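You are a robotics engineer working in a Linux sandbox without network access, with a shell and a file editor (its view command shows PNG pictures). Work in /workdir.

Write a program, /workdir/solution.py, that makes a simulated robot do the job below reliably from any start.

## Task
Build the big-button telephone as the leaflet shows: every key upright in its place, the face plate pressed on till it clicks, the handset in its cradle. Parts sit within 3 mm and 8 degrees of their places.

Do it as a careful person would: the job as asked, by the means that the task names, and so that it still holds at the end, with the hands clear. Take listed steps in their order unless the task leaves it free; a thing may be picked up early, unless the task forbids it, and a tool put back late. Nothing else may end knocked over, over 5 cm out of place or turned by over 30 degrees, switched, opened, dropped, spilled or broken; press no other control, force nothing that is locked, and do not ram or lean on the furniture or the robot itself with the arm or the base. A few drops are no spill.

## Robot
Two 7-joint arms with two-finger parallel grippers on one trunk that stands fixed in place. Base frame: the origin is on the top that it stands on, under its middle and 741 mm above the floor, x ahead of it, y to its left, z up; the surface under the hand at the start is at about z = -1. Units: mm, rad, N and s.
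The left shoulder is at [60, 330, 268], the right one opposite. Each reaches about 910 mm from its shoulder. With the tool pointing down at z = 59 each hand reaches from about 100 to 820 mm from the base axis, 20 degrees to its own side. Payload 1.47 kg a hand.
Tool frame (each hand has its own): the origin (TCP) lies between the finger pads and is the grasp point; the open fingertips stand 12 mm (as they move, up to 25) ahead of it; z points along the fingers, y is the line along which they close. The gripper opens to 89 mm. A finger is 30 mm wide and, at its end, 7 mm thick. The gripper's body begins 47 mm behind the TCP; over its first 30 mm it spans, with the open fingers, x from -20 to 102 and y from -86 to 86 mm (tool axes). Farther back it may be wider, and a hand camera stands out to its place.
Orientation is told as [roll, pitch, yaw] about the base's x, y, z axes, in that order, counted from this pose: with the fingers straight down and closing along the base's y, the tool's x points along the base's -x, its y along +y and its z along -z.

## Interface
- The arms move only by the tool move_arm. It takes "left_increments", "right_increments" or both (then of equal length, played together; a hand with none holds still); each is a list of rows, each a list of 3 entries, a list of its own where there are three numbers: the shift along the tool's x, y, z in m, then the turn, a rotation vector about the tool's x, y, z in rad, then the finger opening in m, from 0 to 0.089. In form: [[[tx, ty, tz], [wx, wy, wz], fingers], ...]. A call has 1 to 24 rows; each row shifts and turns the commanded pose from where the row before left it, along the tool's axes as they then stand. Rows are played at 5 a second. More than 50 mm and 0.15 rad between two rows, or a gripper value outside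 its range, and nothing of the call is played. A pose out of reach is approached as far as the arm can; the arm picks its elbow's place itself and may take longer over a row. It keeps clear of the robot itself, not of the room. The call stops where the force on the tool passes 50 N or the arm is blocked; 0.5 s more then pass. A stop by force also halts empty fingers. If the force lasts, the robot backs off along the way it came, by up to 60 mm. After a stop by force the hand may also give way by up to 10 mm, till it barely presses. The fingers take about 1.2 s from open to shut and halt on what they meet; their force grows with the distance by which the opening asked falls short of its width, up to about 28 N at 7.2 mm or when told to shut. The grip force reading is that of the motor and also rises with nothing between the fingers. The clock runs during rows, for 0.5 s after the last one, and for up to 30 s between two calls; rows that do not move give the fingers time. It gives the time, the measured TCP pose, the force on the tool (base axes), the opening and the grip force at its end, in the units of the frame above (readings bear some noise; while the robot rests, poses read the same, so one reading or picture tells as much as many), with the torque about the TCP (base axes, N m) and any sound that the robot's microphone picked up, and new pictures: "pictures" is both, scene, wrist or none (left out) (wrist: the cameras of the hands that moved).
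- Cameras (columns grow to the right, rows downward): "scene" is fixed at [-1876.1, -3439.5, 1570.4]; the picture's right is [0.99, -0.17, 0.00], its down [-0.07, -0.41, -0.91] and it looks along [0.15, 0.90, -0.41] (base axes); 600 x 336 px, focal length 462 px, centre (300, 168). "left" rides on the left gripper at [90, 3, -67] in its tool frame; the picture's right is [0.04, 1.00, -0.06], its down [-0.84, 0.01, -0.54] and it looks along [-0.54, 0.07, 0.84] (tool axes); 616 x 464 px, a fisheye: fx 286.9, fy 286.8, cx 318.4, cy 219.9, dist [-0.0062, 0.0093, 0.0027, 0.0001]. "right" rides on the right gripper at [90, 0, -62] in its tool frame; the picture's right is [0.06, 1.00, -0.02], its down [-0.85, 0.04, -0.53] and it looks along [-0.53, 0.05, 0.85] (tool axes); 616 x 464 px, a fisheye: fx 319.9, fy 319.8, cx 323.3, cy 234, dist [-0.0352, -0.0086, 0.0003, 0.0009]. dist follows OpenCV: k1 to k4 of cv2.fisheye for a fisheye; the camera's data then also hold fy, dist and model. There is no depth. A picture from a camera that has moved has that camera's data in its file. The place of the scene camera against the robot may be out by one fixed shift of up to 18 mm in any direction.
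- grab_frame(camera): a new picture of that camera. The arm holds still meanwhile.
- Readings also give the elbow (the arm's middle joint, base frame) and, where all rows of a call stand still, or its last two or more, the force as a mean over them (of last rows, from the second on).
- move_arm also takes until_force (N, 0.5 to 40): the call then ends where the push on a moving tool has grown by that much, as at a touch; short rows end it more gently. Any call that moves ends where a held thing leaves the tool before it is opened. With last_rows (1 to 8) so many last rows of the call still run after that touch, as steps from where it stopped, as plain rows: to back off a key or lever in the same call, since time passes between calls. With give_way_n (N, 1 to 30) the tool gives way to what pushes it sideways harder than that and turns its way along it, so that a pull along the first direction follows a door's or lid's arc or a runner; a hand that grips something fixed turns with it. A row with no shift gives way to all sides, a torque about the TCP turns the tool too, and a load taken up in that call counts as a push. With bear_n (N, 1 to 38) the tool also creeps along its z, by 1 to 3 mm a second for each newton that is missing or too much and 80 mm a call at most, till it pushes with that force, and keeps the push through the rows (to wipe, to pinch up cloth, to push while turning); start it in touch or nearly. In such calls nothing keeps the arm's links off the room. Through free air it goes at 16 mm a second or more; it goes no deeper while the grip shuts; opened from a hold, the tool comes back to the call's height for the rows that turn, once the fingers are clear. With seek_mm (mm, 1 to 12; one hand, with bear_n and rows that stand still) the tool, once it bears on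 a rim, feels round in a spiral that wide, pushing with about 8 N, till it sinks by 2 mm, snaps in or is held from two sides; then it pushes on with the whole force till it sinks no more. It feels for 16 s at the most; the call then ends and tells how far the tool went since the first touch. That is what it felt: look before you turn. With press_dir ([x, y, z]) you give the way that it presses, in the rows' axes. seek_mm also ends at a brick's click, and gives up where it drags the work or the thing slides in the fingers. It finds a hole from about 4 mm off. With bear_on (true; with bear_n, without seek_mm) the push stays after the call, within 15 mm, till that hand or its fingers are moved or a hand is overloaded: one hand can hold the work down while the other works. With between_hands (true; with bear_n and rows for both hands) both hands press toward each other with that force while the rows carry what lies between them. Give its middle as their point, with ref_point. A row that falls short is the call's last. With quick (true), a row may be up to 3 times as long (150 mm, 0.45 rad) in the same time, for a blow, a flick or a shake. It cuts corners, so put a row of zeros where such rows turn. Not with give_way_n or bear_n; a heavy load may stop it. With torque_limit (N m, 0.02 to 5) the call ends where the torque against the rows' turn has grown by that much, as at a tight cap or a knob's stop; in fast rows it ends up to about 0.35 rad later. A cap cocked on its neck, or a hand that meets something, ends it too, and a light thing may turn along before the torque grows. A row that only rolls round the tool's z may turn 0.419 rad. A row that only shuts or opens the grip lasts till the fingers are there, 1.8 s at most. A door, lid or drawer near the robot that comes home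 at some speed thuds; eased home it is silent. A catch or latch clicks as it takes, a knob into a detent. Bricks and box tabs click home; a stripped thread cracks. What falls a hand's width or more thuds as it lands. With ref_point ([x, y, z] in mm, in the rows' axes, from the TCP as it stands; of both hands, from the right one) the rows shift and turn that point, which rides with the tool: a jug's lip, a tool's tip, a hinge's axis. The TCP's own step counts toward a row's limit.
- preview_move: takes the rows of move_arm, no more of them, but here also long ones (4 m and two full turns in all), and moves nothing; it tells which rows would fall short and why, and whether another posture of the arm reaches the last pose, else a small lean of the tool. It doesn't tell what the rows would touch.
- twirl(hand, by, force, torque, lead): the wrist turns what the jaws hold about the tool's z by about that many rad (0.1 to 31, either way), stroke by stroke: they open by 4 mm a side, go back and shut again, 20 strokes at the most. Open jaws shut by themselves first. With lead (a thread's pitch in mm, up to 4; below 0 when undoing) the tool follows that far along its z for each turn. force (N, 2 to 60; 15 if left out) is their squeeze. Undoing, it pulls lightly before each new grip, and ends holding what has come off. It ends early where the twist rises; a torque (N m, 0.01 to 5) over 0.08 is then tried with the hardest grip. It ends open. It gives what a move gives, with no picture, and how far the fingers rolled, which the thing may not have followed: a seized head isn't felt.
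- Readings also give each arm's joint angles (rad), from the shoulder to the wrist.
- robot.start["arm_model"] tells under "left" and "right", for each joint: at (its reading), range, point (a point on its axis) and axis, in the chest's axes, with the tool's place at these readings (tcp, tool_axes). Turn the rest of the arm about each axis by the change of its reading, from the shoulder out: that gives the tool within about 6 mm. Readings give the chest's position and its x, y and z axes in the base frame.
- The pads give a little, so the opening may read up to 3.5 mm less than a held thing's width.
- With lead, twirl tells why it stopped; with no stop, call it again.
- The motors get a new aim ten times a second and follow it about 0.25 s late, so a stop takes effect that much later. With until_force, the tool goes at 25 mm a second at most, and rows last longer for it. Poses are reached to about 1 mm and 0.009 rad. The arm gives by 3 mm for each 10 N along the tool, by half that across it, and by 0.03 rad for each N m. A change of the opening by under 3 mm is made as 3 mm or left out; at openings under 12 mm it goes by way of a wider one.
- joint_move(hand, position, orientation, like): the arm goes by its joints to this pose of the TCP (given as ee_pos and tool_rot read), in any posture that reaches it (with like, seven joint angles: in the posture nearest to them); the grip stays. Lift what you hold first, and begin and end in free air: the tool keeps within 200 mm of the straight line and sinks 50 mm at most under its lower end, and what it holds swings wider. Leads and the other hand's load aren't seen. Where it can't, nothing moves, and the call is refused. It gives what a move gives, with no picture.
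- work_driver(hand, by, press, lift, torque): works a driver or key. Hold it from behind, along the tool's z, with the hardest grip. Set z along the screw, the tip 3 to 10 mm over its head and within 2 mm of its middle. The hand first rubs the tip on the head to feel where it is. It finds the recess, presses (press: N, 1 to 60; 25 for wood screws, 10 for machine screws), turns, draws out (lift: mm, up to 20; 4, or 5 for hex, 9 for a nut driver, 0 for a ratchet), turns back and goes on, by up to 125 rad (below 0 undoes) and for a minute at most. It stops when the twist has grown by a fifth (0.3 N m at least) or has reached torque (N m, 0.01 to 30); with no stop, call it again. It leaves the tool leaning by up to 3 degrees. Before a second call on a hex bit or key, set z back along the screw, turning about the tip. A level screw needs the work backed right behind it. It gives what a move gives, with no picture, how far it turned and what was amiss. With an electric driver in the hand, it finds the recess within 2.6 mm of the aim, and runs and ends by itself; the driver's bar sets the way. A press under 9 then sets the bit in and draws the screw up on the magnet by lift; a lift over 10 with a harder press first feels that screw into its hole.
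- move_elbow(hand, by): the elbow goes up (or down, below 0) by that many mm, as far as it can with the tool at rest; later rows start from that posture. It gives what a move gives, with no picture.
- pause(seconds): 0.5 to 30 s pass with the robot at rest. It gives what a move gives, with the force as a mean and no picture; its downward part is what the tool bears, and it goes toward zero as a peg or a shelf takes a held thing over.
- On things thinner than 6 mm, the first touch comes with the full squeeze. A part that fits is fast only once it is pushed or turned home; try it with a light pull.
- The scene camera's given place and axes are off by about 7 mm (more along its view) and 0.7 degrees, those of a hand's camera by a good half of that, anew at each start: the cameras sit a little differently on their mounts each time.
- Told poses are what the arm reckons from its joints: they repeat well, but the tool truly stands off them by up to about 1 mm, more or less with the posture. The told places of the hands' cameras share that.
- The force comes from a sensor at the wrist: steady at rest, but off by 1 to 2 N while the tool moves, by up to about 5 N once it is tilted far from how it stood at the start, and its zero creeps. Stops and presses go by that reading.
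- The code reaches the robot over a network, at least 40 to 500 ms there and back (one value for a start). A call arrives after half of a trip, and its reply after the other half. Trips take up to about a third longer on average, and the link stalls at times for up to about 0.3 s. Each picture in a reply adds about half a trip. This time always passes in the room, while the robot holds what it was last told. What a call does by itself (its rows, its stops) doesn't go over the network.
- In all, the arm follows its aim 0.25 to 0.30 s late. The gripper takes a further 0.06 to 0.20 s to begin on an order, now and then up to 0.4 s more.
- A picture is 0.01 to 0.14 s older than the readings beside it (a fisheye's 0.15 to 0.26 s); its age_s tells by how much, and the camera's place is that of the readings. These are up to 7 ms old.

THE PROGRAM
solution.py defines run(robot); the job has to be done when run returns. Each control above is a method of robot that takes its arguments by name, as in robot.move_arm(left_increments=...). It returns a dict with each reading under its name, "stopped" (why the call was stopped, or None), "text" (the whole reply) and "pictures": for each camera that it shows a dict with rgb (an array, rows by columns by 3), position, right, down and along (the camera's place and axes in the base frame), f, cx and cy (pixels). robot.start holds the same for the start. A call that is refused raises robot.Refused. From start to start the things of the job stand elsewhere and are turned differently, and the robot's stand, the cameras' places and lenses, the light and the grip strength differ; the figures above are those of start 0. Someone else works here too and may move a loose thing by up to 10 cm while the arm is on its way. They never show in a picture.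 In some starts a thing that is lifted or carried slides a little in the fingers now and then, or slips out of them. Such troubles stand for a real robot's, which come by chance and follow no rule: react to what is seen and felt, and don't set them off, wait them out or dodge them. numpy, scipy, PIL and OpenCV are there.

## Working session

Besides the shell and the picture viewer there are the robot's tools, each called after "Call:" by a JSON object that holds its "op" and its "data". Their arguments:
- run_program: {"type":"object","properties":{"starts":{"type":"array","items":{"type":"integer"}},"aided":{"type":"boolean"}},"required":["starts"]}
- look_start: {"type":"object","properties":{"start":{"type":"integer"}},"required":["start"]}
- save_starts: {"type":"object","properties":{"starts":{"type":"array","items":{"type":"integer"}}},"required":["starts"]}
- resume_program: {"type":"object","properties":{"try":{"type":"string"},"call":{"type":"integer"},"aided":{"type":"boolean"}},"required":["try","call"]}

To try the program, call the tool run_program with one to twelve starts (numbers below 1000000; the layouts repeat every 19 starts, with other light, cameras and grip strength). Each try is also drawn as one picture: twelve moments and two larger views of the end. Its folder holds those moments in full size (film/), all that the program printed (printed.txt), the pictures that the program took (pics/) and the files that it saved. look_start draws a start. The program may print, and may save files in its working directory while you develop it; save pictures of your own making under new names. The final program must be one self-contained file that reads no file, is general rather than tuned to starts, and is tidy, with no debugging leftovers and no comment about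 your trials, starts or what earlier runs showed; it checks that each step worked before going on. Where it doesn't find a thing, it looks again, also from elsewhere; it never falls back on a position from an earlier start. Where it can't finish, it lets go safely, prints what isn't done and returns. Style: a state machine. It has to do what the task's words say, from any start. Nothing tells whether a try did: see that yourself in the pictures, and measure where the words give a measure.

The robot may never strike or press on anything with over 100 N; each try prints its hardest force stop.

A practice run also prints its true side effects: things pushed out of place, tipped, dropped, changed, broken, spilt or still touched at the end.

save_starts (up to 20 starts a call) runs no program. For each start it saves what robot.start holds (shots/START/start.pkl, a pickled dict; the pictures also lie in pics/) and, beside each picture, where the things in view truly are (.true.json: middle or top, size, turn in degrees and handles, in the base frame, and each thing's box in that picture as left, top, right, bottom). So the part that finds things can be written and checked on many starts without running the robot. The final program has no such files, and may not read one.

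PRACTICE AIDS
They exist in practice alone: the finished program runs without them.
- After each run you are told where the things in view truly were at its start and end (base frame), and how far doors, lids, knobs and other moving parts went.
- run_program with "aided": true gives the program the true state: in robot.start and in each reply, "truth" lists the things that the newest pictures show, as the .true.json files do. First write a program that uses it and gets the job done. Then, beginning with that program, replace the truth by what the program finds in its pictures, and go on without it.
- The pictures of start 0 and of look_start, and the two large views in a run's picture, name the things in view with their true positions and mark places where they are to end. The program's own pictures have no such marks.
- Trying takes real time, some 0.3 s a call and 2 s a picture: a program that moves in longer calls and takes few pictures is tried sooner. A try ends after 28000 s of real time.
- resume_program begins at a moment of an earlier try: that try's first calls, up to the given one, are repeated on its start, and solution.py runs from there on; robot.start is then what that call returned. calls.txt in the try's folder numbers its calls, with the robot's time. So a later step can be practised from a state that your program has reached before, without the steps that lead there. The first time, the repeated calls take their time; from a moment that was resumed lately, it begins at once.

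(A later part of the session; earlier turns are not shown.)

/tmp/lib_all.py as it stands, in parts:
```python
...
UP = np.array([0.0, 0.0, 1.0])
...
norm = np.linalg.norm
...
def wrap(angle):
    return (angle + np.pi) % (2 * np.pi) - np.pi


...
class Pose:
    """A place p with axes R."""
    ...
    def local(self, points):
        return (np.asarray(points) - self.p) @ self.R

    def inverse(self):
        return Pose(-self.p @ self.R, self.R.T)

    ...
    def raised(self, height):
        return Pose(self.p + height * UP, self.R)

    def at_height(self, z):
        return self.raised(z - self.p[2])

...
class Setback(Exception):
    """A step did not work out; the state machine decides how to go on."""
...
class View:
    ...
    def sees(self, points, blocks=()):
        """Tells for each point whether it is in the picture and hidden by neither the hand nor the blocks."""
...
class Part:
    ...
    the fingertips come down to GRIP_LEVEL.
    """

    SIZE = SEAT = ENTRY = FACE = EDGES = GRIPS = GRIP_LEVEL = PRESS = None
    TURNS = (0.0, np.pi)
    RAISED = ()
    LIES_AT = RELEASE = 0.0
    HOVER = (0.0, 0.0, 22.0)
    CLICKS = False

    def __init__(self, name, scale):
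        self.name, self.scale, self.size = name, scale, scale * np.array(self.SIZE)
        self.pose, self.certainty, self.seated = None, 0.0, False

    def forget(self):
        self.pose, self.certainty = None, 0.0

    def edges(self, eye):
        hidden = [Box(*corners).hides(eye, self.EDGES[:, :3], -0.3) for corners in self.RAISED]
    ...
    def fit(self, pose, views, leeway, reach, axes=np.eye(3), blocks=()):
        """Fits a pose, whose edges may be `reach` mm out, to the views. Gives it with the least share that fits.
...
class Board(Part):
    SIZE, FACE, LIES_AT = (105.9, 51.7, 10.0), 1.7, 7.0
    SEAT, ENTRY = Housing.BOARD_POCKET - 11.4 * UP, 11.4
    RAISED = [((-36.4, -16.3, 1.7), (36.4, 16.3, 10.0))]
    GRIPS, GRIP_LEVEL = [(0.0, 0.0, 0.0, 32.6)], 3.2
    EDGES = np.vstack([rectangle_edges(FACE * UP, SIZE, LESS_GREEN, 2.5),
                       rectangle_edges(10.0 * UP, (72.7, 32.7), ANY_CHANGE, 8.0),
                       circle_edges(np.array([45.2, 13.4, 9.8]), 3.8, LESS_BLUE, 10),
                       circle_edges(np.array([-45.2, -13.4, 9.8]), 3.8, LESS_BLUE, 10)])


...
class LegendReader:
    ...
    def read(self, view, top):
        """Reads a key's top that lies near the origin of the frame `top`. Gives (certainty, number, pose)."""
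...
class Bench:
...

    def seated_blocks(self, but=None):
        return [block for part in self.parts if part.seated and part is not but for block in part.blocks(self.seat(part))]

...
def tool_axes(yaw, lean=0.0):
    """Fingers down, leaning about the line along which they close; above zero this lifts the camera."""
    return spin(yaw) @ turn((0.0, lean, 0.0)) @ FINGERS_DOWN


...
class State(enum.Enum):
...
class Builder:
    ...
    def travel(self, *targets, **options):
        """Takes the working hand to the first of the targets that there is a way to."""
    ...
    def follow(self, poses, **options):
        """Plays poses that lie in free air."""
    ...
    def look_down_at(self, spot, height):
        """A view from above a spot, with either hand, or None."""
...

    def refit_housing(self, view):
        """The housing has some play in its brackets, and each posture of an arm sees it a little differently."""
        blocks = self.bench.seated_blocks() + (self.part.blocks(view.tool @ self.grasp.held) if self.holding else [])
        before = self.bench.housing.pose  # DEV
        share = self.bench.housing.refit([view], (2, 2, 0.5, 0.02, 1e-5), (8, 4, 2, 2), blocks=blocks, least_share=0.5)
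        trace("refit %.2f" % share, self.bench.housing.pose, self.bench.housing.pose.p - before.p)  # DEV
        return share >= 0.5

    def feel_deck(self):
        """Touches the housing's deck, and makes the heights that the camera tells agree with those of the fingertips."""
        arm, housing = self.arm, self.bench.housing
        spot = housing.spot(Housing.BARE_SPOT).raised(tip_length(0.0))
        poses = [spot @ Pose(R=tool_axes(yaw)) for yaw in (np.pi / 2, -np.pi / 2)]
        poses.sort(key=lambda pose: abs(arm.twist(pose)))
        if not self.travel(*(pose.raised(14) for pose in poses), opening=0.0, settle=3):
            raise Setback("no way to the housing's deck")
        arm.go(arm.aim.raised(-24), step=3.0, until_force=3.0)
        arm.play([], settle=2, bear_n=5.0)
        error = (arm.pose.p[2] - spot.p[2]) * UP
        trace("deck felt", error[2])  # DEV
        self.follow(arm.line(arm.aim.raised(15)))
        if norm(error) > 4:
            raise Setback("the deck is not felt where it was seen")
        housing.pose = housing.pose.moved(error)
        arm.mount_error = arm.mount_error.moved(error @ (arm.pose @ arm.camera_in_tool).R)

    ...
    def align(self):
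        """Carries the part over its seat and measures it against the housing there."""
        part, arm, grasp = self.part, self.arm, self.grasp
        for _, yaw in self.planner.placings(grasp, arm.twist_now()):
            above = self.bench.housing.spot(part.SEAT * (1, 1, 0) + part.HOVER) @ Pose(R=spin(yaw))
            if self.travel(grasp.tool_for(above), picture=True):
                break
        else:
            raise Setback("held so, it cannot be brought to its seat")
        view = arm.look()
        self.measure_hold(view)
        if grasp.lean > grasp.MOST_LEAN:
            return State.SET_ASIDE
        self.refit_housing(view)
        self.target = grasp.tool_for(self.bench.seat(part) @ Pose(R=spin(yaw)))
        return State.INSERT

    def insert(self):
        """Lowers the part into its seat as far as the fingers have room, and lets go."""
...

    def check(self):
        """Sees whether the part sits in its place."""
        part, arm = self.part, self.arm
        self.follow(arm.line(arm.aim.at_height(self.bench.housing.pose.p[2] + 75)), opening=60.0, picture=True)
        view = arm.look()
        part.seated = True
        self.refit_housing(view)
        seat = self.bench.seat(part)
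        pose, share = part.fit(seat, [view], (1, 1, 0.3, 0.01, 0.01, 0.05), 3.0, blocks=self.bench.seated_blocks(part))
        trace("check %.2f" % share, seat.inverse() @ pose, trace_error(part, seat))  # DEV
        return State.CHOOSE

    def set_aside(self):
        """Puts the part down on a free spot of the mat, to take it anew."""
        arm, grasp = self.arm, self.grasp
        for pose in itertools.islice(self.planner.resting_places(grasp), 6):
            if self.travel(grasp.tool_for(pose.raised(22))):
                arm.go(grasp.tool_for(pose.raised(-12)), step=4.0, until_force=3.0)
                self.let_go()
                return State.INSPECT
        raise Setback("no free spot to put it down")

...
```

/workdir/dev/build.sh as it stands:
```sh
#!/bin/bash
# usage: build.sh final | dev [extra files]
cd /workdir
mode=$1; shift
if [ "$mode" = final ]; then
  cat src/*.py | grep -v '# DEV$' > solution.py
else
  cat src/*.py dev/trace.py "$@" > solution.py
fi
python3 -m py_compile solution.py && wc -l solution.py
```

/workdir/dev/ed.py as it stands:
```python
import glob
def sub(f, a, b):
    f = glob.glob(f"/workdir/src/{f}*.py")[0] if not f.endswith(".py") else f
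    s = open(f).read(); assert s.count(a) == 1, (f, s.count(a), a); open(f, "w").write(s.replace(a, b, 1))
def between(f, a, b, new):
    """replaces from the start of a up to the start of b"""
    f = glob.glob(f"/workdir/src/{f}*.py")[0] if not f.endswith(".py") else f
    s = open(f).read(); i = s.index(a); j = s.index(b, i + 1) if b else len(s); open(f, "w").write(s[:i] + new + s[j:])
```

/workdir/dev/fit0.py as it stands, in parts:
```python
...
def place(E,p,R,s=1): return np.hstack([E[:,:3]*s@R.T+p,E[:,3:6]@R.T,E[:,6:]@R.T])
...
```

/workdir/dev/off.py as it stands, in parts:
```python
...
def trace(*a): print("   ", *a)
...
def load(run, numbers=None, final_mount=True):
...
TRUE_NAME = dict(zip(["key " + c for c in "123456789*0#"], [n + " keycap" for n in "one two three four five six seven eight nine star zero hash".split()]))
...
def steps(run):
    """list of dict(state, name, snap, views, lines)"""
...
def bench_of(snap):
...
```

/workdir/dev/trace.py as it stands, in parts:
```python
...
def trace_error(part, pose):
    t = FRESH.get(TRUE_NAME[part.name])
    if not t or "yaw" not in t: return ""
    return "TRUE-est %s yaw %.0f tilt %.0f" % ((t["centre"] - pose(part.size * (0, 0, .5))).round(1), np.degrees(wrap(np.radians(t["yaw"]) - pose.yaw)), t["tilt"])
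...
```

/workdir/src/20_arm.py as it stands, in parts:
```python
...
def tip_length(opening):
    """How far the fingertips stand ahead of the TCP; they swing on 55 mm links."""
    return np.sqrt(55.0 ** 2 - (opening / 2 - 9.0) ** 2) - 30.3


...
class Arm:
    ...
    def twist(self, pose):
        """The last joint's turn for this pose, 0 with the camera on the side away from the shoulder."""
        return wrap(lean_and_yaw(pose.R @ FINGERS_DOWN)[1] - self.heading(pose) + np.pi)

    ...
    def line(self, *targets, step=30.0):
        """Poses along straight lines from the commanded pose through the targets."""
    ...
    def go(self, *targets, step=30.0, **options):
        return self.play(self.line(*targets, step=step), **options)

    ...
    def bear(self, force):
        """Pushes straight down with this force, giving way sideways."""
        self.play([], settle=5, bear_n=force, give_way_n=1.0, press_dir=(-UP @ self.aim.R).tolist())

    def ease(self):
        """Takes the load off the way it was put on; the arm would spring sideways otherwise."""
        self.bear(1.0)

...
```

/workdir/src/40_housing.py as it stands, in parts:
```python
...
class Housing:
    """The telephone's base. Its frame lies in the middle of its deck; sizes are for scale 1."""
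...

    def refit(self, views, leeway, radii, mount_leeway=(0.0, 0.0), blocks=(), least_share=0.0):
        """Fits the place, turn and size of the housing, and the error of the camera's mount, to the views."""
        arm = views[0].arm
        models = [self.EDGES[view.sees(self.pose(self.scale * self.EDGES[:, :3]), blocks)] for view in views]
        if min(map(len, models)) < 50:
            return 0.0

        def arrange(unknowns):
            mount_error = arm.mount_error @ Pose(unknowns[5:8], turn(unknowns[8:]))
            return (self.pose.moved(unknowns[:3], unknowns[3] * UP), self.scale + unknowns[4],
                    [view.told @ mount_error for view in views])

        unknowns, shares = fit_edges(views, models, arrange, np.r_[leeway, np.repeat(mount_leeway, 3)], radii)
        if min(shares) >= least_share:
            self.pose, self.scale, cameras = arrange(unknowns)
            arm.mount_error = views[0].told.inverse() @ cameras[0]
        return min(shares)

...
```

```bash
cd /workdir && PYTHONPATH=dev python3 - <<'EOF'
from ed import *
between("70", "    def check(self):", "    def set_aside(self):", '''    def check(self):
        """Sees whether the part sits in its place, with a second look from elsewhere if in doubt."""
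        part, bench = self.part, self.bench
        self.follow(self.arm.line(self.arm.aim.at_height(bench.housing.pose.p[2] + 75)), opening=60.0, picture=True)
        for look in (self.arm.look, lambda: self.look_down_at(bench.seat(part).p, 180)):
            view = look()
            if view and self.refit_housing(view, bench.seat(part)) and bench.shows_seated(view, part):
                part.seated = True
                return State.CHOOSE
        raise Setback("it is not seen in its place")

''')
between("70", "    def refit_housing(self, view):", "    def feel_deck(self):", '''    def refit_housing(self, view, part_pose):
        """The housing has some play in its brackets. Tells False if a view that should show it does not."""
        housing, blocks = self.bench.housing, self.bench.seated_blocks() + self.part.blocks(part_pose)
        if len(housing.edges_in(view, blocks)) < 60:
            trace("refit hidden")  # DEV
            return True
        before = housing.pose  # DEV
        share = housing.refit([view], (2, 2, 0.5, 0.02, 1e-5), (8, 4, 2, 2), blocks=blocks, least_share=0.5)
        trace("refit %.2f" % share, housing.pose, housing.pose.p - before.p, len(housing.edges_in(view, blocks)))  # DEV
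        return share >= 0.5

''')
sub("70", "        self.refit_housing(view)\n", "        self.refit_housing(view, view.tool @ grasp.held)\n")
sub("40", '''        models = [self.EDGES[view.sees(self.pose(self.scale * self.EDGES[:, :3]), blocks)] for view in views]
''', '''        models = [self.edges_in(view, blocks) for view in views]
''')
sub("40", '''    def refit(self, views''', '''    def edges_in(self, view, blocks):
        return self.EDGES[view.sees(self.pose(self.scale * self.EDGES[:, :3]), blocks)]

    def refit(self, views''')
sub("50", '''    def seated_blocks(self''', '''    def shows_seated(self, view, part):
        """Tells whether a view shows the part within 3 mm and a few degrees of its place."""
        seat = self.seat(part)
        pose, share = part.fit(seat, [view], (0.7, 0.7, 0.7, 0.01, 0.01, 0.05), 3.0, blocks=self.seated_blocks())
        trace("check %.2f" % share, seat.inverse() @ pose, trace_error(part, seat))  # DEV
        if part in self.keys:
            certainty, number, legend = self.reader.read(view, seat.raised(part.size[2]))
            if certainty < 0.8 or number != part.number or abs(wrap(legend.yaw - seat.yaw)) > 0.2:
                return False
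        return share > part.SHOWING and norm(pose.p - seat.p) < 3.0 and abs(wrap(pose.yaw - seat.yaw)) < 0.1

    def seated_blocks(self''')
sub("45", "    CLICKS = False\n", "    CLICKS = False\n    SHOWING = 0.55\n")
sub("45", "    SEAT, ENTRY = Housing.BOARD_POCKET - 11.4 * UP, 11.4\n", "    SEAT, ENTRY, SHOWING = Housing.BOARD_POCKET - 11.4 * UP, 11.4, 0.35\n")
EOF
cat > /tmp/probe.py <<'EOF'

def HOOK(b, state):
    if state is State.CHOOSE and b.part is None:
        arm, H = b.arm, b.bench.housing
        for name, pt in (("deck", Housing.BARE_SPOT), ("pocket1", (-67.2, 64.4, 0)), ("pocket2", (-67.2, -64.4, 0)), ("ring", (-67.2, 0, 0)), ("board", Housing.BOARD_POCKET)):
            spot = H.spot(pt).raised(tip_length(0.0))
            poses = sorted([spot @ Pose(R=tool_axes(yaw)) for yaw in (np.pi / 2, -np.pi / 2)], key=lambda pose: abs(arm.twist(pose)))
            b.travel(poses[0].raised(14), opening=0.0, settle=3)
            arm.go(arm.aim.raised(-34), step=3.0, until_force=3.0); arm.bear(5.0)
            trace("PROBE", name, "%.1f" % (arm.pose.p[2] - spot.p[2])); arm.ease()
            b.follow(arm.line(arm.aim.raised(25)))
    return state
EOF
cat > dev/summ.py <<'EOF'
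"""summ.py RUNGLOB : one compact block a run"""
import sys; sys.path.insert(0, "/workdir/dev")
from off import *
short = lambda n: n[-1] if n.startswith("key") else n[:4]
for d in sorted(glob.glob("/workdir/runs/" + sys.argv[1])):
    run = os.path.basename(d); text = open(d + "/log.txt").read()
    S = steps(run) if os.path.exists(d + "/states.txt") else []
    last = re.findall(r"## .*", text)[-1]
    print("==", run, last[3:], "| felt", " ".join("%.1f" % float(x) for x in re.findall(r"deck felt (\S+)", text)), "| cal", *re.findall(r"(?:CAL|leaflet) (\S+)", text), "| previews", text.count("preview"),
          "| seeks", "".join(short(s["name"]) + " " for s in S if "after seek" in "".join(s["lines"])), "| aside", *[short(s["name"]) for s in S if s["state"] == "set_aside"])
    odd = []
    for s in S:
        L = "\n".join(s["lines"])
        for m in re.finditer(r"hold (\S+) d \[(.*?)\] deg \[(.*?)\]", L):
            dd, a = np.array(m[2].split(), float), np.array(m[3].split(), float)
            if float(m[1]) < .68 or norm(dd) > 2.2 or abs(a).max() > 4: odd.append("%s hold %s %s %.0f" % (short(s["name"]), m[1], dd.round(1), a[1]))
        for m in re.finditer(r"    (pick|inspect|refit|check) (\d\S+)", L):
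            if float(m[2]) < (.45 if m[1] == "check" and s["name"][0] == "c" else .68): odd.append("%s %s %s" % (short(s["name"]), m[1], m[2]))
    if odd: print("    odd:", "; ".join(odd))
    for l in text.splitlines():
        if re.match(r"[a-zA-Z]", l): print("    !", l[:150])
    for m in set(re.findall(r"heard: ([^']*)", text)) - {"snap"}: print("    heard", m)
    if os.path.exists(d + "/end.pkl") and S:
        T = pickle.load(open(d + "/end.pkl", "rb"))["truth"]
        if "telephone base" in T:
            B, _ = bench_of(S[-1]["snap"]); worst = []
            for p in B.parts:
                t = T.get(TRUE_NAME[p.name])
                if t: 
                    e = B.seat(p).local(np.array(t["centre"])) - p.size * (0, 0, .5); yaw = min(abs(wrap(np.radians(t["yaw"]) - B.housing.pose.yaw - y)) for y in p.TURNS) * (len(p.TURNS) < 3)
                    if norm(e) > 1.8 or t["tilt"] > 2 or yaw > .04: worst.append("%s %s t%d y%.0f" % (short(p.name), e.round(1), t["tilt"], np.degrees(yaw)))
            if worst: print("    end:", "; ".join(worst))
EOF
python3 dev/summ.py '012*'; dev/build.sh dev /tmp/probe.py
```

```text
== 012_start18 withdraw  t789.9 cpu 29 real 1044 | felt 0.3 0.9 | cal 0.96 0.94 0.75 | previews 10 | seeks spea 1 2 6  | aside
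    odd: disp pick 0.10; disp inspect 0.19
    ! display, pick: it has moved
    ! display, inspect: not where it was
    ! key *, inspect: not where it was
    end: circ [ 0.2  3.  -1.1] t0 y0; spea [ 1.1  1.6 -0.8] t0 y0; disp [-0.8  3.1 -0.4] t0 y0; 1 [ 0.3  2.  -0.4] t0 y1; 2 [-0.2  2.2 -0.4] t2 y0; 3 [-0.7  2.3 -0.4] t0 y0; 4 [ 0.7  2.6 -0.4] t0 y1; 5 [ 1.2  2.7 -0.4] t0 y0; 6 [-0.4  1.9 -0.4] t0 y0; 7 [ 1.   2.2 -0.4] t0 y0; 8 [ 0.5  2.4 -0.4] t0 y0; 9 [-0.   2.5 -0.4] t0 y1; * [ 1.4  2.8 -0.4] t0 y1; 0 [ 0.8  2.  -0.4] t0 y1; # [ 0.3  2.1 -0.4] t0 y1; face [-233.8  -15.   -14.4] t0 y1; hand [0.1 1.7 1.7] t0 y0
== 012_start2 withdraw  t920.5 cpu 29 real 1244 | felt -0.0 0.7 | cal 0.93 0.93 0.85 | previews 0 | seeks 2 5 8 0 # face  | aside
    ! key 3, inspect: not where it was
    ! key 9, inspect: not where it was
    end: 1 [ 0.2 -0.2  0.9] t4 y0; 4 [-0.5 -0.3  0.9] t3 y0; 7 [-0.2  0.5  0.9] t6 y0; hand [0.2 0.5 2.9] t0 y0
== 012_start5 withdraw  t991.1 cpu 33 real 1268 | felt -0.1 0.2 | cal 0.91 0.94 0.73 | previews 0 | seeks 1 2 6 * # face  | aside face
    odd: 4 refit 0.00; 5 hold 0.90 [ 0.4 -0.   2.6] 1; 9 hold 0.98 [ 0.4 -0.1  2.7] 0; face hold 0.51 [2.1 0.2 0.5] -0; face refit 0.00; face inspect 0.51; face hold 0.67 [-0.4  0.  -0.1] 0; hand check 0.65
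    ! key 4, inspect: not where it was
    ! face plate, insert: it does not go in
    ! face plate, inspect: not where it was
    end: face [233.3  21.6 -21.2] t0 y1; hand [0.1 0.4 2.8] t0 y0
1609 solution.py
```

Call:
{"op": "run_program", "data": {"starts": [17,15,9,8,4,6], "aided": true}}

```text
start 17: the program ran to its end; ended at 354 s after 163 calls; force stops 0; side effects: none; picture: runs/013_start17/film.png
truly, at the start (base frame, mm): telephone circuit board middle [479.0, -125.0, 13.0], turned -147.0 degrees; display module middle [449.0, -229.0, 12.0], turned -164.0 degrees; speaker capsule middle [436.0, 417.0, 8.0], turned -116.0 degrees; one keycap middle [554.0, -252.0, 6.0], turned -134.0 degrees; two keycap middle [356.0, -27.0, 10.0], turned -141.0 degrees; three keycap middle [211.0, -312.0, 10.0], turned 129.0 degrees; four keycap middle [373.0, -311.0, 10.0], turned 64.0 degrees; five keycap middle [478.0, 117.0, 10.0], turned -43.0 degrees; six keycap middle [514.0, 0.0, 10.0], turned -113.0 degrees; seven keycap middle [114.0, -191.0, 2.0], turned -161.0 degrees; eight keycap middle [274.0, -255.0, 10.0], turned -101.0 degrees; nine keycap middle [78.0, 32.0, 2.0], turned 78.0 degrees; star keycap middle [324.0, -75.0, 10.0], turned -151.0 degrees; zero keycap middle [289.0, -335.0, 10.0], turned -54.0 degrees; hash keycap middle [154.0, -124.0, 2.0], turned -79.0 degrees; cordless handset middle [328.0, 484.0, 21.0], turned -180.0 degrees
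truly, at the end (base frame, mm): telephone circuit board middle [479.0, -125.0, 13.0], turned -147.0 degrees; display module middle [449.0, -229.0, 12.0], turned -164.0 degrees; speaker capsule middle [436.0, 417.0, 8.0], turned -116.0 degrees; one keycap middle [554.0, -252.0, 6.0], turned -134.0 degrees; two keycap middle [356.0, -26.0, 10.0], turned -141.0 degrees; three keycap middle [211.0, -312.0, 10.0], turned 129.0 degrees; four keycap middle [373.0, -311.0, 10.0], turned 64.0 degrees; five keycap middle [478.0, 117.0, 10.0], turned -43.0 degrees; six keycap middle [514.0, 0.0, 10.0], turned -113.0 degrees; seven keycap middle [114.0, -191.0, 2.0], turned -161.0 degrees; eight keycap middle [274.0, -255.0, 10.0], turned -101.0 degrees; nine keycap middle [78.0, 32.0, 2.0], turned 78.0 degrees; star keycap middle [324.0, -75.0, 10.0], turned -151.0 degrees; zero keycap middle [289.0, -335.0, 10.0], turned -54.0 degrees; hash keycap middle [154.0, -124.0, 2.0], turned -79.0 degrees; cordless handset middle [328.0, 484.0, 21.0], turned -180.0 degrees

start 15: the program ran to its end; ended at 889 s after 483 calls; force stops 0; side effects: none; picture: runs/013_start15/film.png
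truly, at the start (base frame, mm): telephone circuit board middle [467.0, -31.0, 10.0], turned 81.0 degrees; display module middle [384.0, -202.0, 7.0], turned -10.0 degrees; speaker capsule middle [458.0, 444.0, 4.0], turned 43.0 degrees; one keycap middle [271.0, -152.0, 5.0], turned -17.0 degrees; two keycap middle [349.0, -23.0, 5.0], turned -157.0 degrees; three keycap middle [449.0, 102.0, 5.0], turned 175.0 degrees; four keycap middle [170.0, -74.0, 1.0], turned -109.0 degrees; five keycap middle [240.0, -214.0, 5.0], turned 104.0 degrees; six keycap middle [400.0, -148.0, 5.0], turned -94.0 degrees; seven keycap middle [167.0, -217.0, -3.0], turned 69.0 degrees; eight keycap middle [411.0, -3.0, 5.0], turned 0.0 degrees; nine keycap middle [173.0, 79.0, 1.0], turned -107.0 degrees; star keycap middle [398.0, 38.0, 5.0], turned -49.0 degrees; zero keycap middle [67.0, -124.0, -3.0], turned -18.0 degrees; hash keycap middle [322.0, -232.0, 5.0], turned -38.0 degrees; cordless handset middle [426.0, 529.0, 18.0], turned 105.0 degrees
truly, at the end (base frame, mm): telephone circuit board middle [377.0, 167.0, 13.0], turned 89.0 degrees; display module middle [378.0, 167.0, 18.0], turned 89.0 degrees; one keycap middle [326.0, 198.0, 27.0], turned -91.0 degrees; two keycap middle [326.0, 167.0, 27.0], turned -91.0 degrees; three keycap middle [325.0, 135.0, 27.0], turned -90.0 degrees; four keycap middle [301.0, 199.0, 27.0], turned -91.0 degrees; five keycap middle [301.0, 167.0, 27.0], turned -91.0 degrees; six keycap middle [300.0, 136.0, 27.0], turned -91.0 degrees; seven keycap middle [276.0, 199.0, 27.0], turned -91.0 degrees; eight keycap middle [276.0, 168.0, 27.0], turned -90.0 degrees; nine keycap middle [276.0, 136.0, 27.0], turned -91.0 degrees; zero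 keycap middle [251.0, 168.0, 27.0], turned -91.0 degrees; hash keycap middle [251.0, 136.0, 27.0], turned -91.0 degrees; cordless handset middle [324.0, 267.0, 32.0], turned 90.0 degrees; face plate middle [322.0, 167.0, 28.0], turned -91.0 degrees; price card middle [635.0, -528.0, 151.0], turned -99.0 degrees

start 9: the program ran to its end; ended at 816 s after 486 calls; force stops 0; side effects: none; picture: runs/013_start9/film.png
truly, at the start (base frame, mm): telephone circuit board middle [450.0, -131.0, 11.0], turned 82.0 degrees; display module middle [440.0, -241.0, 8.0], turned 128.0 degrees; speaker capsule middle [497.0, 305.0, 5.0], turned -159.0 degrees; one keycap middle [517.0, -387.0, -1.0], turned -155.0 degrees; two keycap middle [241.0, -309.0, 6.0], turned -114.0 degrees; three keycap middle [453.0, 4.0, 6.0], turned -14.0 degrees; four keycap middle [88.0, -193.0, -1.0], turned -160.0 degrees; five keycap middle [183.0, -58.0, 6.0], turned -46.0 degrees; six keycap middle [280.0, -358.0, 6.0], turned 138.0 degrees; seven keycap middle [301.0, -157.0, 6.0], turned 116.0 degrees; eight keycap middle [366.0, -78.0, 6.0], turned -116.0 degrees; nine keycap middle [210.0, -165.0, 6.0], turned -54.0 degrees; star keycap middle [468.0, 74.0, 6.0], turned -129.0 degrees; zero keycap middle [89.0, -145.0, -1.0], turned -154.0 degrees; hash keycap middle [311.0, -326.0, 6.0], turned -39.0 degrees; cordless handset middle [296.0, 485.0, 16.0], turned -67.0 degrees
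truly, at the end (base frame, mm): display module middle [366.0, 46.0, 19.0], turned 90.0 degrees; one keycap middle [316.0, 76.0, 27.0], turned -90.0 degrees; two keycap middle [315.0, 45.0, 28.0], turned -90.0 degrees; three keycap middle [315.0, 14.0, 27.0], turned -89.0 degrees; four keycap middle [291.0, 76.0, 28.0], turned -90.0 degrees; five keycap middle [291.0, 45.0, 27.0], turned -90.0 degrees; six keycap middle [291.0, 15.0, 27.0], turned -91.0 degrees; seven keycap middle [267.0, 76.0, 27.0], turned -91.0 degrees; eight keycap middle [267.0, 46.0, 27.0], turned -91.0 degrees; nine keycap middle [267.0, 15.0, 27.0], turned -92.0 degrees; zero keycap middle [243.0, 46.0, 27.0], turned -90.0 degrees; hash keycap middle [242.0, 15.0, 27.0], turned -90.0 degrees; cordless handset middle [312.0, 142.0, 32.0], turned -90.0 degrees; face plate middle [311.0, 45.0, 28.0], turned -90.0 degrees; price card middle [626.0, -699.0, 153.0], turned -86.0 degrees

start 8: the program ran to its end; ended at 858 s after 474 calls; force stops 0; side effects: none; picture: runs/013_start8/film.png
truly, at the start (base frame, mm): telephone circuit board middle [445.0, -142.0, 17.0], turned 110.0 degrees; display module middle [388.0, -372.0, 15.0], turned -4.0 degrees; speaker capsule middle [504.0, 292.0, 11.0], turned 37.0 degrees; one keycap middle [260.0, -343.0, 13.0], turned 109.0 degrees; two keycap middle [474.0, 49.0, 13.0], turned 23.0 degrees; three keycap middle [195.0, -178.0, 13.0], turned -33.0 degrees; four keycap middle [343.0, -83.0, 13.0], turned -151.0 degrees; five keycap middle [312.0, -307.0, 13.0], turned 166.0 degrees; seven keycap middle [420.0, -329.0, 13.0], turned 65.0 degrees; eight keycap middle [458.0, -35.0, 13.0], turned 71.0 degrees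; star keycap middle [217.0, -282.0, 13.0], turned -31.0 degrees; zero keycap middle [475.0, 110.0, 13.0], turned -8.0 degrees; hash keycap middle [163.0, -220.0, 5.0], turned 111.0 degrees; cordless handset middle [386.0, 417.0, 26.0], turned -104.0 degrees; face plate middle [342.0, 273.0, 21.0], turned -93.0 degrees; price card middle [575.0, -670.0, 159.0], turned -109.0 degrees
truly, at the end (base frame, mm): telephone circuit board middle [389.0, 36.0, 20.0], turned 85.0 degrees; display module middle [389.0, 36.0, 26.0], turned 85.0 degrees; speaker capsule middle [346.0, 139.0, 32.0], turned -5.0 degrees; one keycap middle [344.0, 72.0, 34.0], turned -95.0 degrees; two keycap middle [341.0, 41.0, 34.0], turned -96.0 degrees; three keycap middle [338.0, 10.0, 34.0], turned -95.0 degrees; four keycap middle [319.0, 74.0, 34.0], turned -96.0 degrees; five keycap middle [316.0, 43.0, 34.0], turned -95.0 degrees; six keycap middle [313.0, 13.0, 34.0], turned -96.0 degrees; eight keycap middle [292.0, 45.0, 34.0], turned -95.0 degrees; nine keycap middle [82.0, -44.0, 5.0], turned 111.0 degrees; star keycap middle [217.0, -282.0, 13.0], turned -31.0 degrees; zero keycap middle [475.0, 110.0, 13.0], turned -8.0 degrees; hash keycap middle [163.0, -220.0, 5.0], turned 111.0 degrees; face plate middle [342.0, 273.0, 21.0], turned -93.0 degrees; price card middle [575.0, -670.0, 159.0], turned -109.0 degrees

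start 4: the program ran to its end; ended at 818 s after 524 calls; force stops 1, the hardest at 50 N; side effects: none; picture: runs/013_start4/film.png
truly, at the start (base frame, mm): telephone circuit board middle [444.0, -197.0, 12.0], turned -58.0 degrees; display module middle [465.0, -376.0, 9.0], turned 78.0 degrees; speaker capsule middle [486.0, 251.0, 6.0], turned 65.0 degrees; one keycap middle [228.0, -87.0, 7.0], turned 80.0 degrees; two keycap middle [249.0, -360.0, 7.0], turned -23.0 degrees; three keycap middle [409.0, -104.0, 7.0], turned 43.0 degrees; four keycap middle [410.0, -402.0, 7.0], turned 168.0 degrees; five keycap middle [195.0, -301.0, 7.0], turned 67.0 degrees; six keycap middle [343.0, -185.0, 7.0], turned 171.0 degrees; seven keycap middle [493.0, -61.0, 7.0], turned -179.0 degrees; eight keycap middle [202.0, -251.0, 7.0], turned 2.0 degrees; nine keycap middle [309.0, -304.0, 7.0], turned -78.0 degrees; star keycap middle [204.0, -367.0, 7.0], turned 17.0 degrees; zero keycap middle [78.0, -173.0, 0.0], turned -171.0 degrees; hash keycap middle [311.0, -178.0, 7.0], turned -100.0 degrees; cordless handset middle [370.0, 361.0, 20.0], turned 76.0 degrees
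truly, at the end (base frame, mm): telephone circuit board middle [398.0, -4.0, 15.0], turned -97.0 degrees; display module middle [398.0, -4.0, 20.0], turned 83.0 degrees; one keycap middle [352.0, 33.0, 28.0], turned -97.0 degrees; two keycap middle [348.0, 3.0, 29.0], turned -97.0 degrees; three keycap middle [345.0, -27.0, 28.0], turned -97.0 degrees; four keycap middle [328.0, 37.0, 28.0], turned -97.0 degrees; five keycap middle [325.0, 6.0, 28.0], turned -97.0 degrees; six keycap middle [321.0, -25.0, 28.0], turned -98.0 degrees; seven keycap middle [304.0, 39.0, 28.0], turned -97.0 degrees; eight keycap middle [301.0, 9.0, 28.0], turned -97.0 degrees; nine keycap middle [297.0, -21.0, 28.0], turned -97.0 degrees; zero keycap middle [277.0, 12.0, 28.0], turned -97.0 degrees; hash keycap middle [273.0, -18.0, 28.0], turned -97.0 degrees; cordless handset middle [357.0, 100.0, 33.0], turned 83.0 degrees; face plate middle [345.0, 4.0, 29.0], turned -97.0 degrees; price card middle [525.0, -755.0, 154.0], turned -121.0 degrees

start 6: the program ran to its end; ended at 304 s after 163 calls; force stops 0; side effects: none; picture: runs/013_start6/film.png
truly, at the start (base frame, mm): telephone circuit board middle [484.0, -220.0, 10.0], turned -141.0 degrees; display module middle [376.0, -427.0, 7.0], turned -103.0 degrees; speaker capsule middle [433.0, 262.0, 4.0], turned -108.0 degrees; one keycap middle [331.0, -169.0, 5.0], turned 71.0 degrees; two keycap middle [456.0, 95.0, 5.0], turned 52.0 degrees; three keycap middle [226.0, -317.0, 5.0], turned -153.0 degrees; four keycap middle [199.0, -258.0, -2.0], turned 42.0 degrees; five keycap middle [443.0, -408.0, 5.0], turned 137.0 degrees; six keycap middle [335.0, -231.0, 5.0], turned 55.0 degrees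; seven keycap middle [299.0, -425.0, 5.0], turned 79.0 degrees; eight keycap middle [518.0, -425.0, 5.0], turned 128.0 degrees; nine keycap middle [273.0, -224.0, 5.0], turned -146.0 degrees; star keycap middle [223.0, -129.0, 5.0], turned 32.0 degrees; zero keycap middle [389.0, -144.0, 5.0], turned 132.0 degrees; hash keycap middle [136.0, -272.0, -2.0], turned -99.0 degrees; cordless handset middle [314.0, 410.0, 16.0], turned -117.0 degrees
truly, at the end (base frame, mm): telephone circuit board middle [484.0, -220.0, 10.0], turned -141.0 degrees; display module middle [376.0, -427.0, 7.0], turned -103.0 degrees; speaker capsule middle [433.0, 262.0, 4.0], turned -108.0 degrees; one keycap middle [331.0, -169.0, 5.0], turned 71.0 degrees; two keycap middle [456.0, 95.0, 5.0], turned 52.0 degrees; three keycap middle [226.0, -317.0, 5.0], turned -153.0 degrees; four keycap middle [199.0, -258.0, -2.0], turned 42.0 degrees; five keycap middle [443.0, -408.0, 5.0], turned 137.0 degrees; six keycap middle [335.0, -231.0, 5.0], turned 55.0 degrees; seven keycap middle [299.0, -425.0, 5.0], turned 79.0 degrees; eight keycap middle [518.0, -425.0, 5.0], turned 128.0 degrees; nine keycap middle [273.0, -224.0, 5.0], turned -146.0 degrees; star keycap middle [224.0, -129.0, 5.0], turned 32.0 degrees; zero keycap middle [389.0, -144.0, 5.0], turned 132.0 degrees; hash keycap middle [136.0, -272.0, -2.0], turned -99.0 degrees; cordless handset middle [314.0, 410.0, 16.0], turned -117.0 degrees
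```

```bash
cd /workdir; python3 dev/summ.py '013*' | cut -c1-330; for r in runs/013*; do grep -h PROBE $r/log.txt | tr -d '\n' | sed 's/ *PROBE//g'; echo; done
```

```text
== 013_start15 withdraw  t884.0 cpu 36 real 1153 | felt -0.2 0.6 | cal 0.94 0.93 0.73 | previews 1 | seeks  | aside
    odd: disp hold 0.66 [ 0.6  0.1 -0.4] 0; hand inspect 0.10
    ! handset, inspect: not where it was
    end: hand [0.2 1.2 2.6] t0 y0
== 013_start17 withdraw circuit board t350.4 cpu 42 real 367 | felt 0.3 -0.1 | cal 0.93 0.93 0.83 | previews 0 | seeks  | aside
    ! circuit board, search: not found
    ! circuit board, search: not found
    ! circuit board, search: not found
    ! Not done: the circuit board is not in its place.
    ! Not done: the speaker is not in its place.
    ! Not done: the display is not in its place.
    ! Not done: the key 1 is not in its place.
    ! Not done: the key 2 is not in its place.
    ! Not done: the key 3 is not in its place.
    ! Not done: the key 4 is not in its place.
    ! Not done: the key 5 is not in its place.
    ! Not done: the key 6 is not in its place.
    ! Not done: the key 7 is not in its place.
    ! Not done: the key 8 is not in its place.
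    ! Not done: the key 9 is not in its place.
    ! Not done: the key * is not in its place.
    ! Not done: the key 0 is not in its place.
    ! Not done: the key # is not in its place.
    ! Not done: the face plate is not in its place.
    ! Not done: the handset is not in its place.
    end: circ [200.5  85.7  -5.2] t6 y60; spea [-240.1  122.7  -22.3] t0 y0; disp [303.1  51.1 -11.7] t0 y77; 1 [363.3 206.8 -26. ] t15 y47; 2 [ 96.1  19.1 -22. ] t0 y54; 3 [ 342.8 -138.5  -22. ] t0 y144; 4 [414.2  48.9 -22. ] t0 y151; 5 [-41.3 172.8 -22. ] t0 y44; 6 [ 44.6 203.6 -22. ] t0 y26; 7 [ 282.8 -179.1  -30. ] t0 y74; 8
== 013_start4 withdraw  t813.1 cpu 46 real 1161 | felt 0.7 0.6 | cal 0.90 0.89 0.81 | previews 6 | seeks 9  | aside
    odd: disp hold 0.65 [ 0.  -0.1 -0.1] -0
    ! display, inspect: out of reach
    ! display, inspect: out of reach
    ! display, inspect: out of reach
    ! display, inspect: out of reach
    ! display, inspect: out of reach
    end: 2 [ 0.1 -1.4  0.6] t3 y0; face [-229.1  -17.7  -14.4] t0 y2; hand [ 0.  -0.4  1.8] t0 y0
== 013_start6 withdraw circuit board t301.5 cpu 35 real 315 | felt 0.4 -0.0 | cal 0.93 0.95 0.73 | previews 0 | seeks  | aside
    ! circuit board, search: not found
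    ! circuit board, search: not found
    ! circuit board, search: not found
    ! Not done: the circuit board is not in its place.
    ! Not done: the speaker is not in its place.
    ! Not done: the display is not in its place.
    ! Not done: the key 1 is not in its place.
    ! Not done: the key 2 is not in its place.
    ! Not done: the key 3 is not in its place.
    ! Not done: the key 4 is not in its place.
    ! Not done: the key 5 is not in its place.
    ! Not done: the key 6 is not in its place.
    ! Not done: the key 7 is not in its place.
    ! Not done: the key 8 is not in its place.
    ! Not done: the key 9 is not in its place.
    ! Not done: the key * is not in its place.
    ! Not done: the key 0 is not in its place.
    ! Not done: the key # is not in its place.
    ! Not done: the face plate is not in its place.
    ! Not done: the handset is not in its place.
    end: circ [204.7  81.8  -3.7] t7 y56; spea [-180.4  123.5  -21.5] t0 y0; disp [402.4 -42.3 -12. ] t0 y18; 1 [173.2 -16.4 -22. ] t0 y156; 2 [-111.6  129.2  -22. ] t0 y137; 3 [ 249.2 -132.9  -22. ] t0 y68; 4 [ 251.4 -130.5  -29. ] t0 y127; 5 [388.8 100.8 -22. ] t0 y138; 6 [172.2   7.3 -22. ] t0 y140; 7 [425.8 -19.5 -22. ] t0 y
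== 013_start8 withdraw key 9 t851.7 cpu 50 real 1023 | felt 0.1 0.3 | cal 0.93 0.96 0.81 | previews 9 | seeks  | aside 2 4 6 6
    odd: disp hold 0.63 [-0.4 -0.2  0.3] -1; 8 pick 0.00
    ! display, inspect: out of reach
    ! display, inspect: out of reach
    ! display, inspect: out of reach
    ! display, inspect: out of reach
    ! key 2, insert: held too deep to go in beside its neighbours
    ! key 2, insert: held too deep to go in beside its neighbours
    ! key 4, insert: held too deep to go in beside its neighbours
    ! key 4, insert: held too deep to go in beside its neighbours
    ! key 6, insert: held too deep to go in beside its neighbours
    ! key 6, insert: held too deep to go in beside its neighbours
    ! key 6, insert: held too deep to go in beside its neighbours
    ! key 6, insert: held too deep to go in beside its neighbours
    ! key 8, pick: it has moved
    ! key 9, inspect: out of reach
    ! key 9, inspect: out of reach
    ! key 9, inspect: out of reach
    ! key 9, inspect: out of reach
    ! key 9, inspect: out of reach
    ! key 9, inspect: out of reach
    ! key 9, inspect: out of reach
    ! key 9, inspect: out of reach
    ! key 9, inspect: out of reach
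    ! key 9, inspect: out of reach
    ! key 9, inspect: out of reach
    ! Not done: the key 9 is not in its place.
    ! Not done: the key * is not in its place.
    ! Not done: the key 0 is not in its place.
    ! Not done: the key # is not in its place.
    ! Not done: the face plate is not in its place.
    ! Not done: the handset is not in its place.
    end: 9 [  78.5 -199.9  -29.4] t0 y153; * [364.4 -18.1 -21.4] t0 y65; 0 [-82.  200.5 -21.4] t0 y88; # [245.8 -77.8 -29.4] t0 y153; face [-231.2  -17.1  -14.4] t0 y3; hand [-280.7   12.9  -11.2] t0 y8
== 013_start9 withdraw  t810.8 cpu 30 real 1102 | felt 0.8 0.2 | cal 0.87 0.96 0.77 | previews 0 | seeks 6 #  | aside
    end: # [-1.3 -1.6 -0.6] t1 y0; face [ 0.1 -1.7 -0.5] t0 y0; hand [ 1.  -0.   1.6] t0 y0
 deck -0.1 pocket1 -7.7 pocket2 -7.6 ring 0.2 board -11.5
 deck 0.1 pocket1 -7.7 pocket2 -7.7 ring 0.0 board -11.6
 deck 0.2 pocket1 -7.3 pocket2 -7.2 ring 0.2 board -11.2
 deck -0.2 pocket1 -7.7 pocket2 -7.5 ring 0.0 board -11.4
 deck 0.0 pocket1 -7.5 pocket2 -7.4 ring -0.1 board -11.2
 deck -0.1 pocket1 -7.5 pocket2 -7.5 ring -0.2 board -11.3
```

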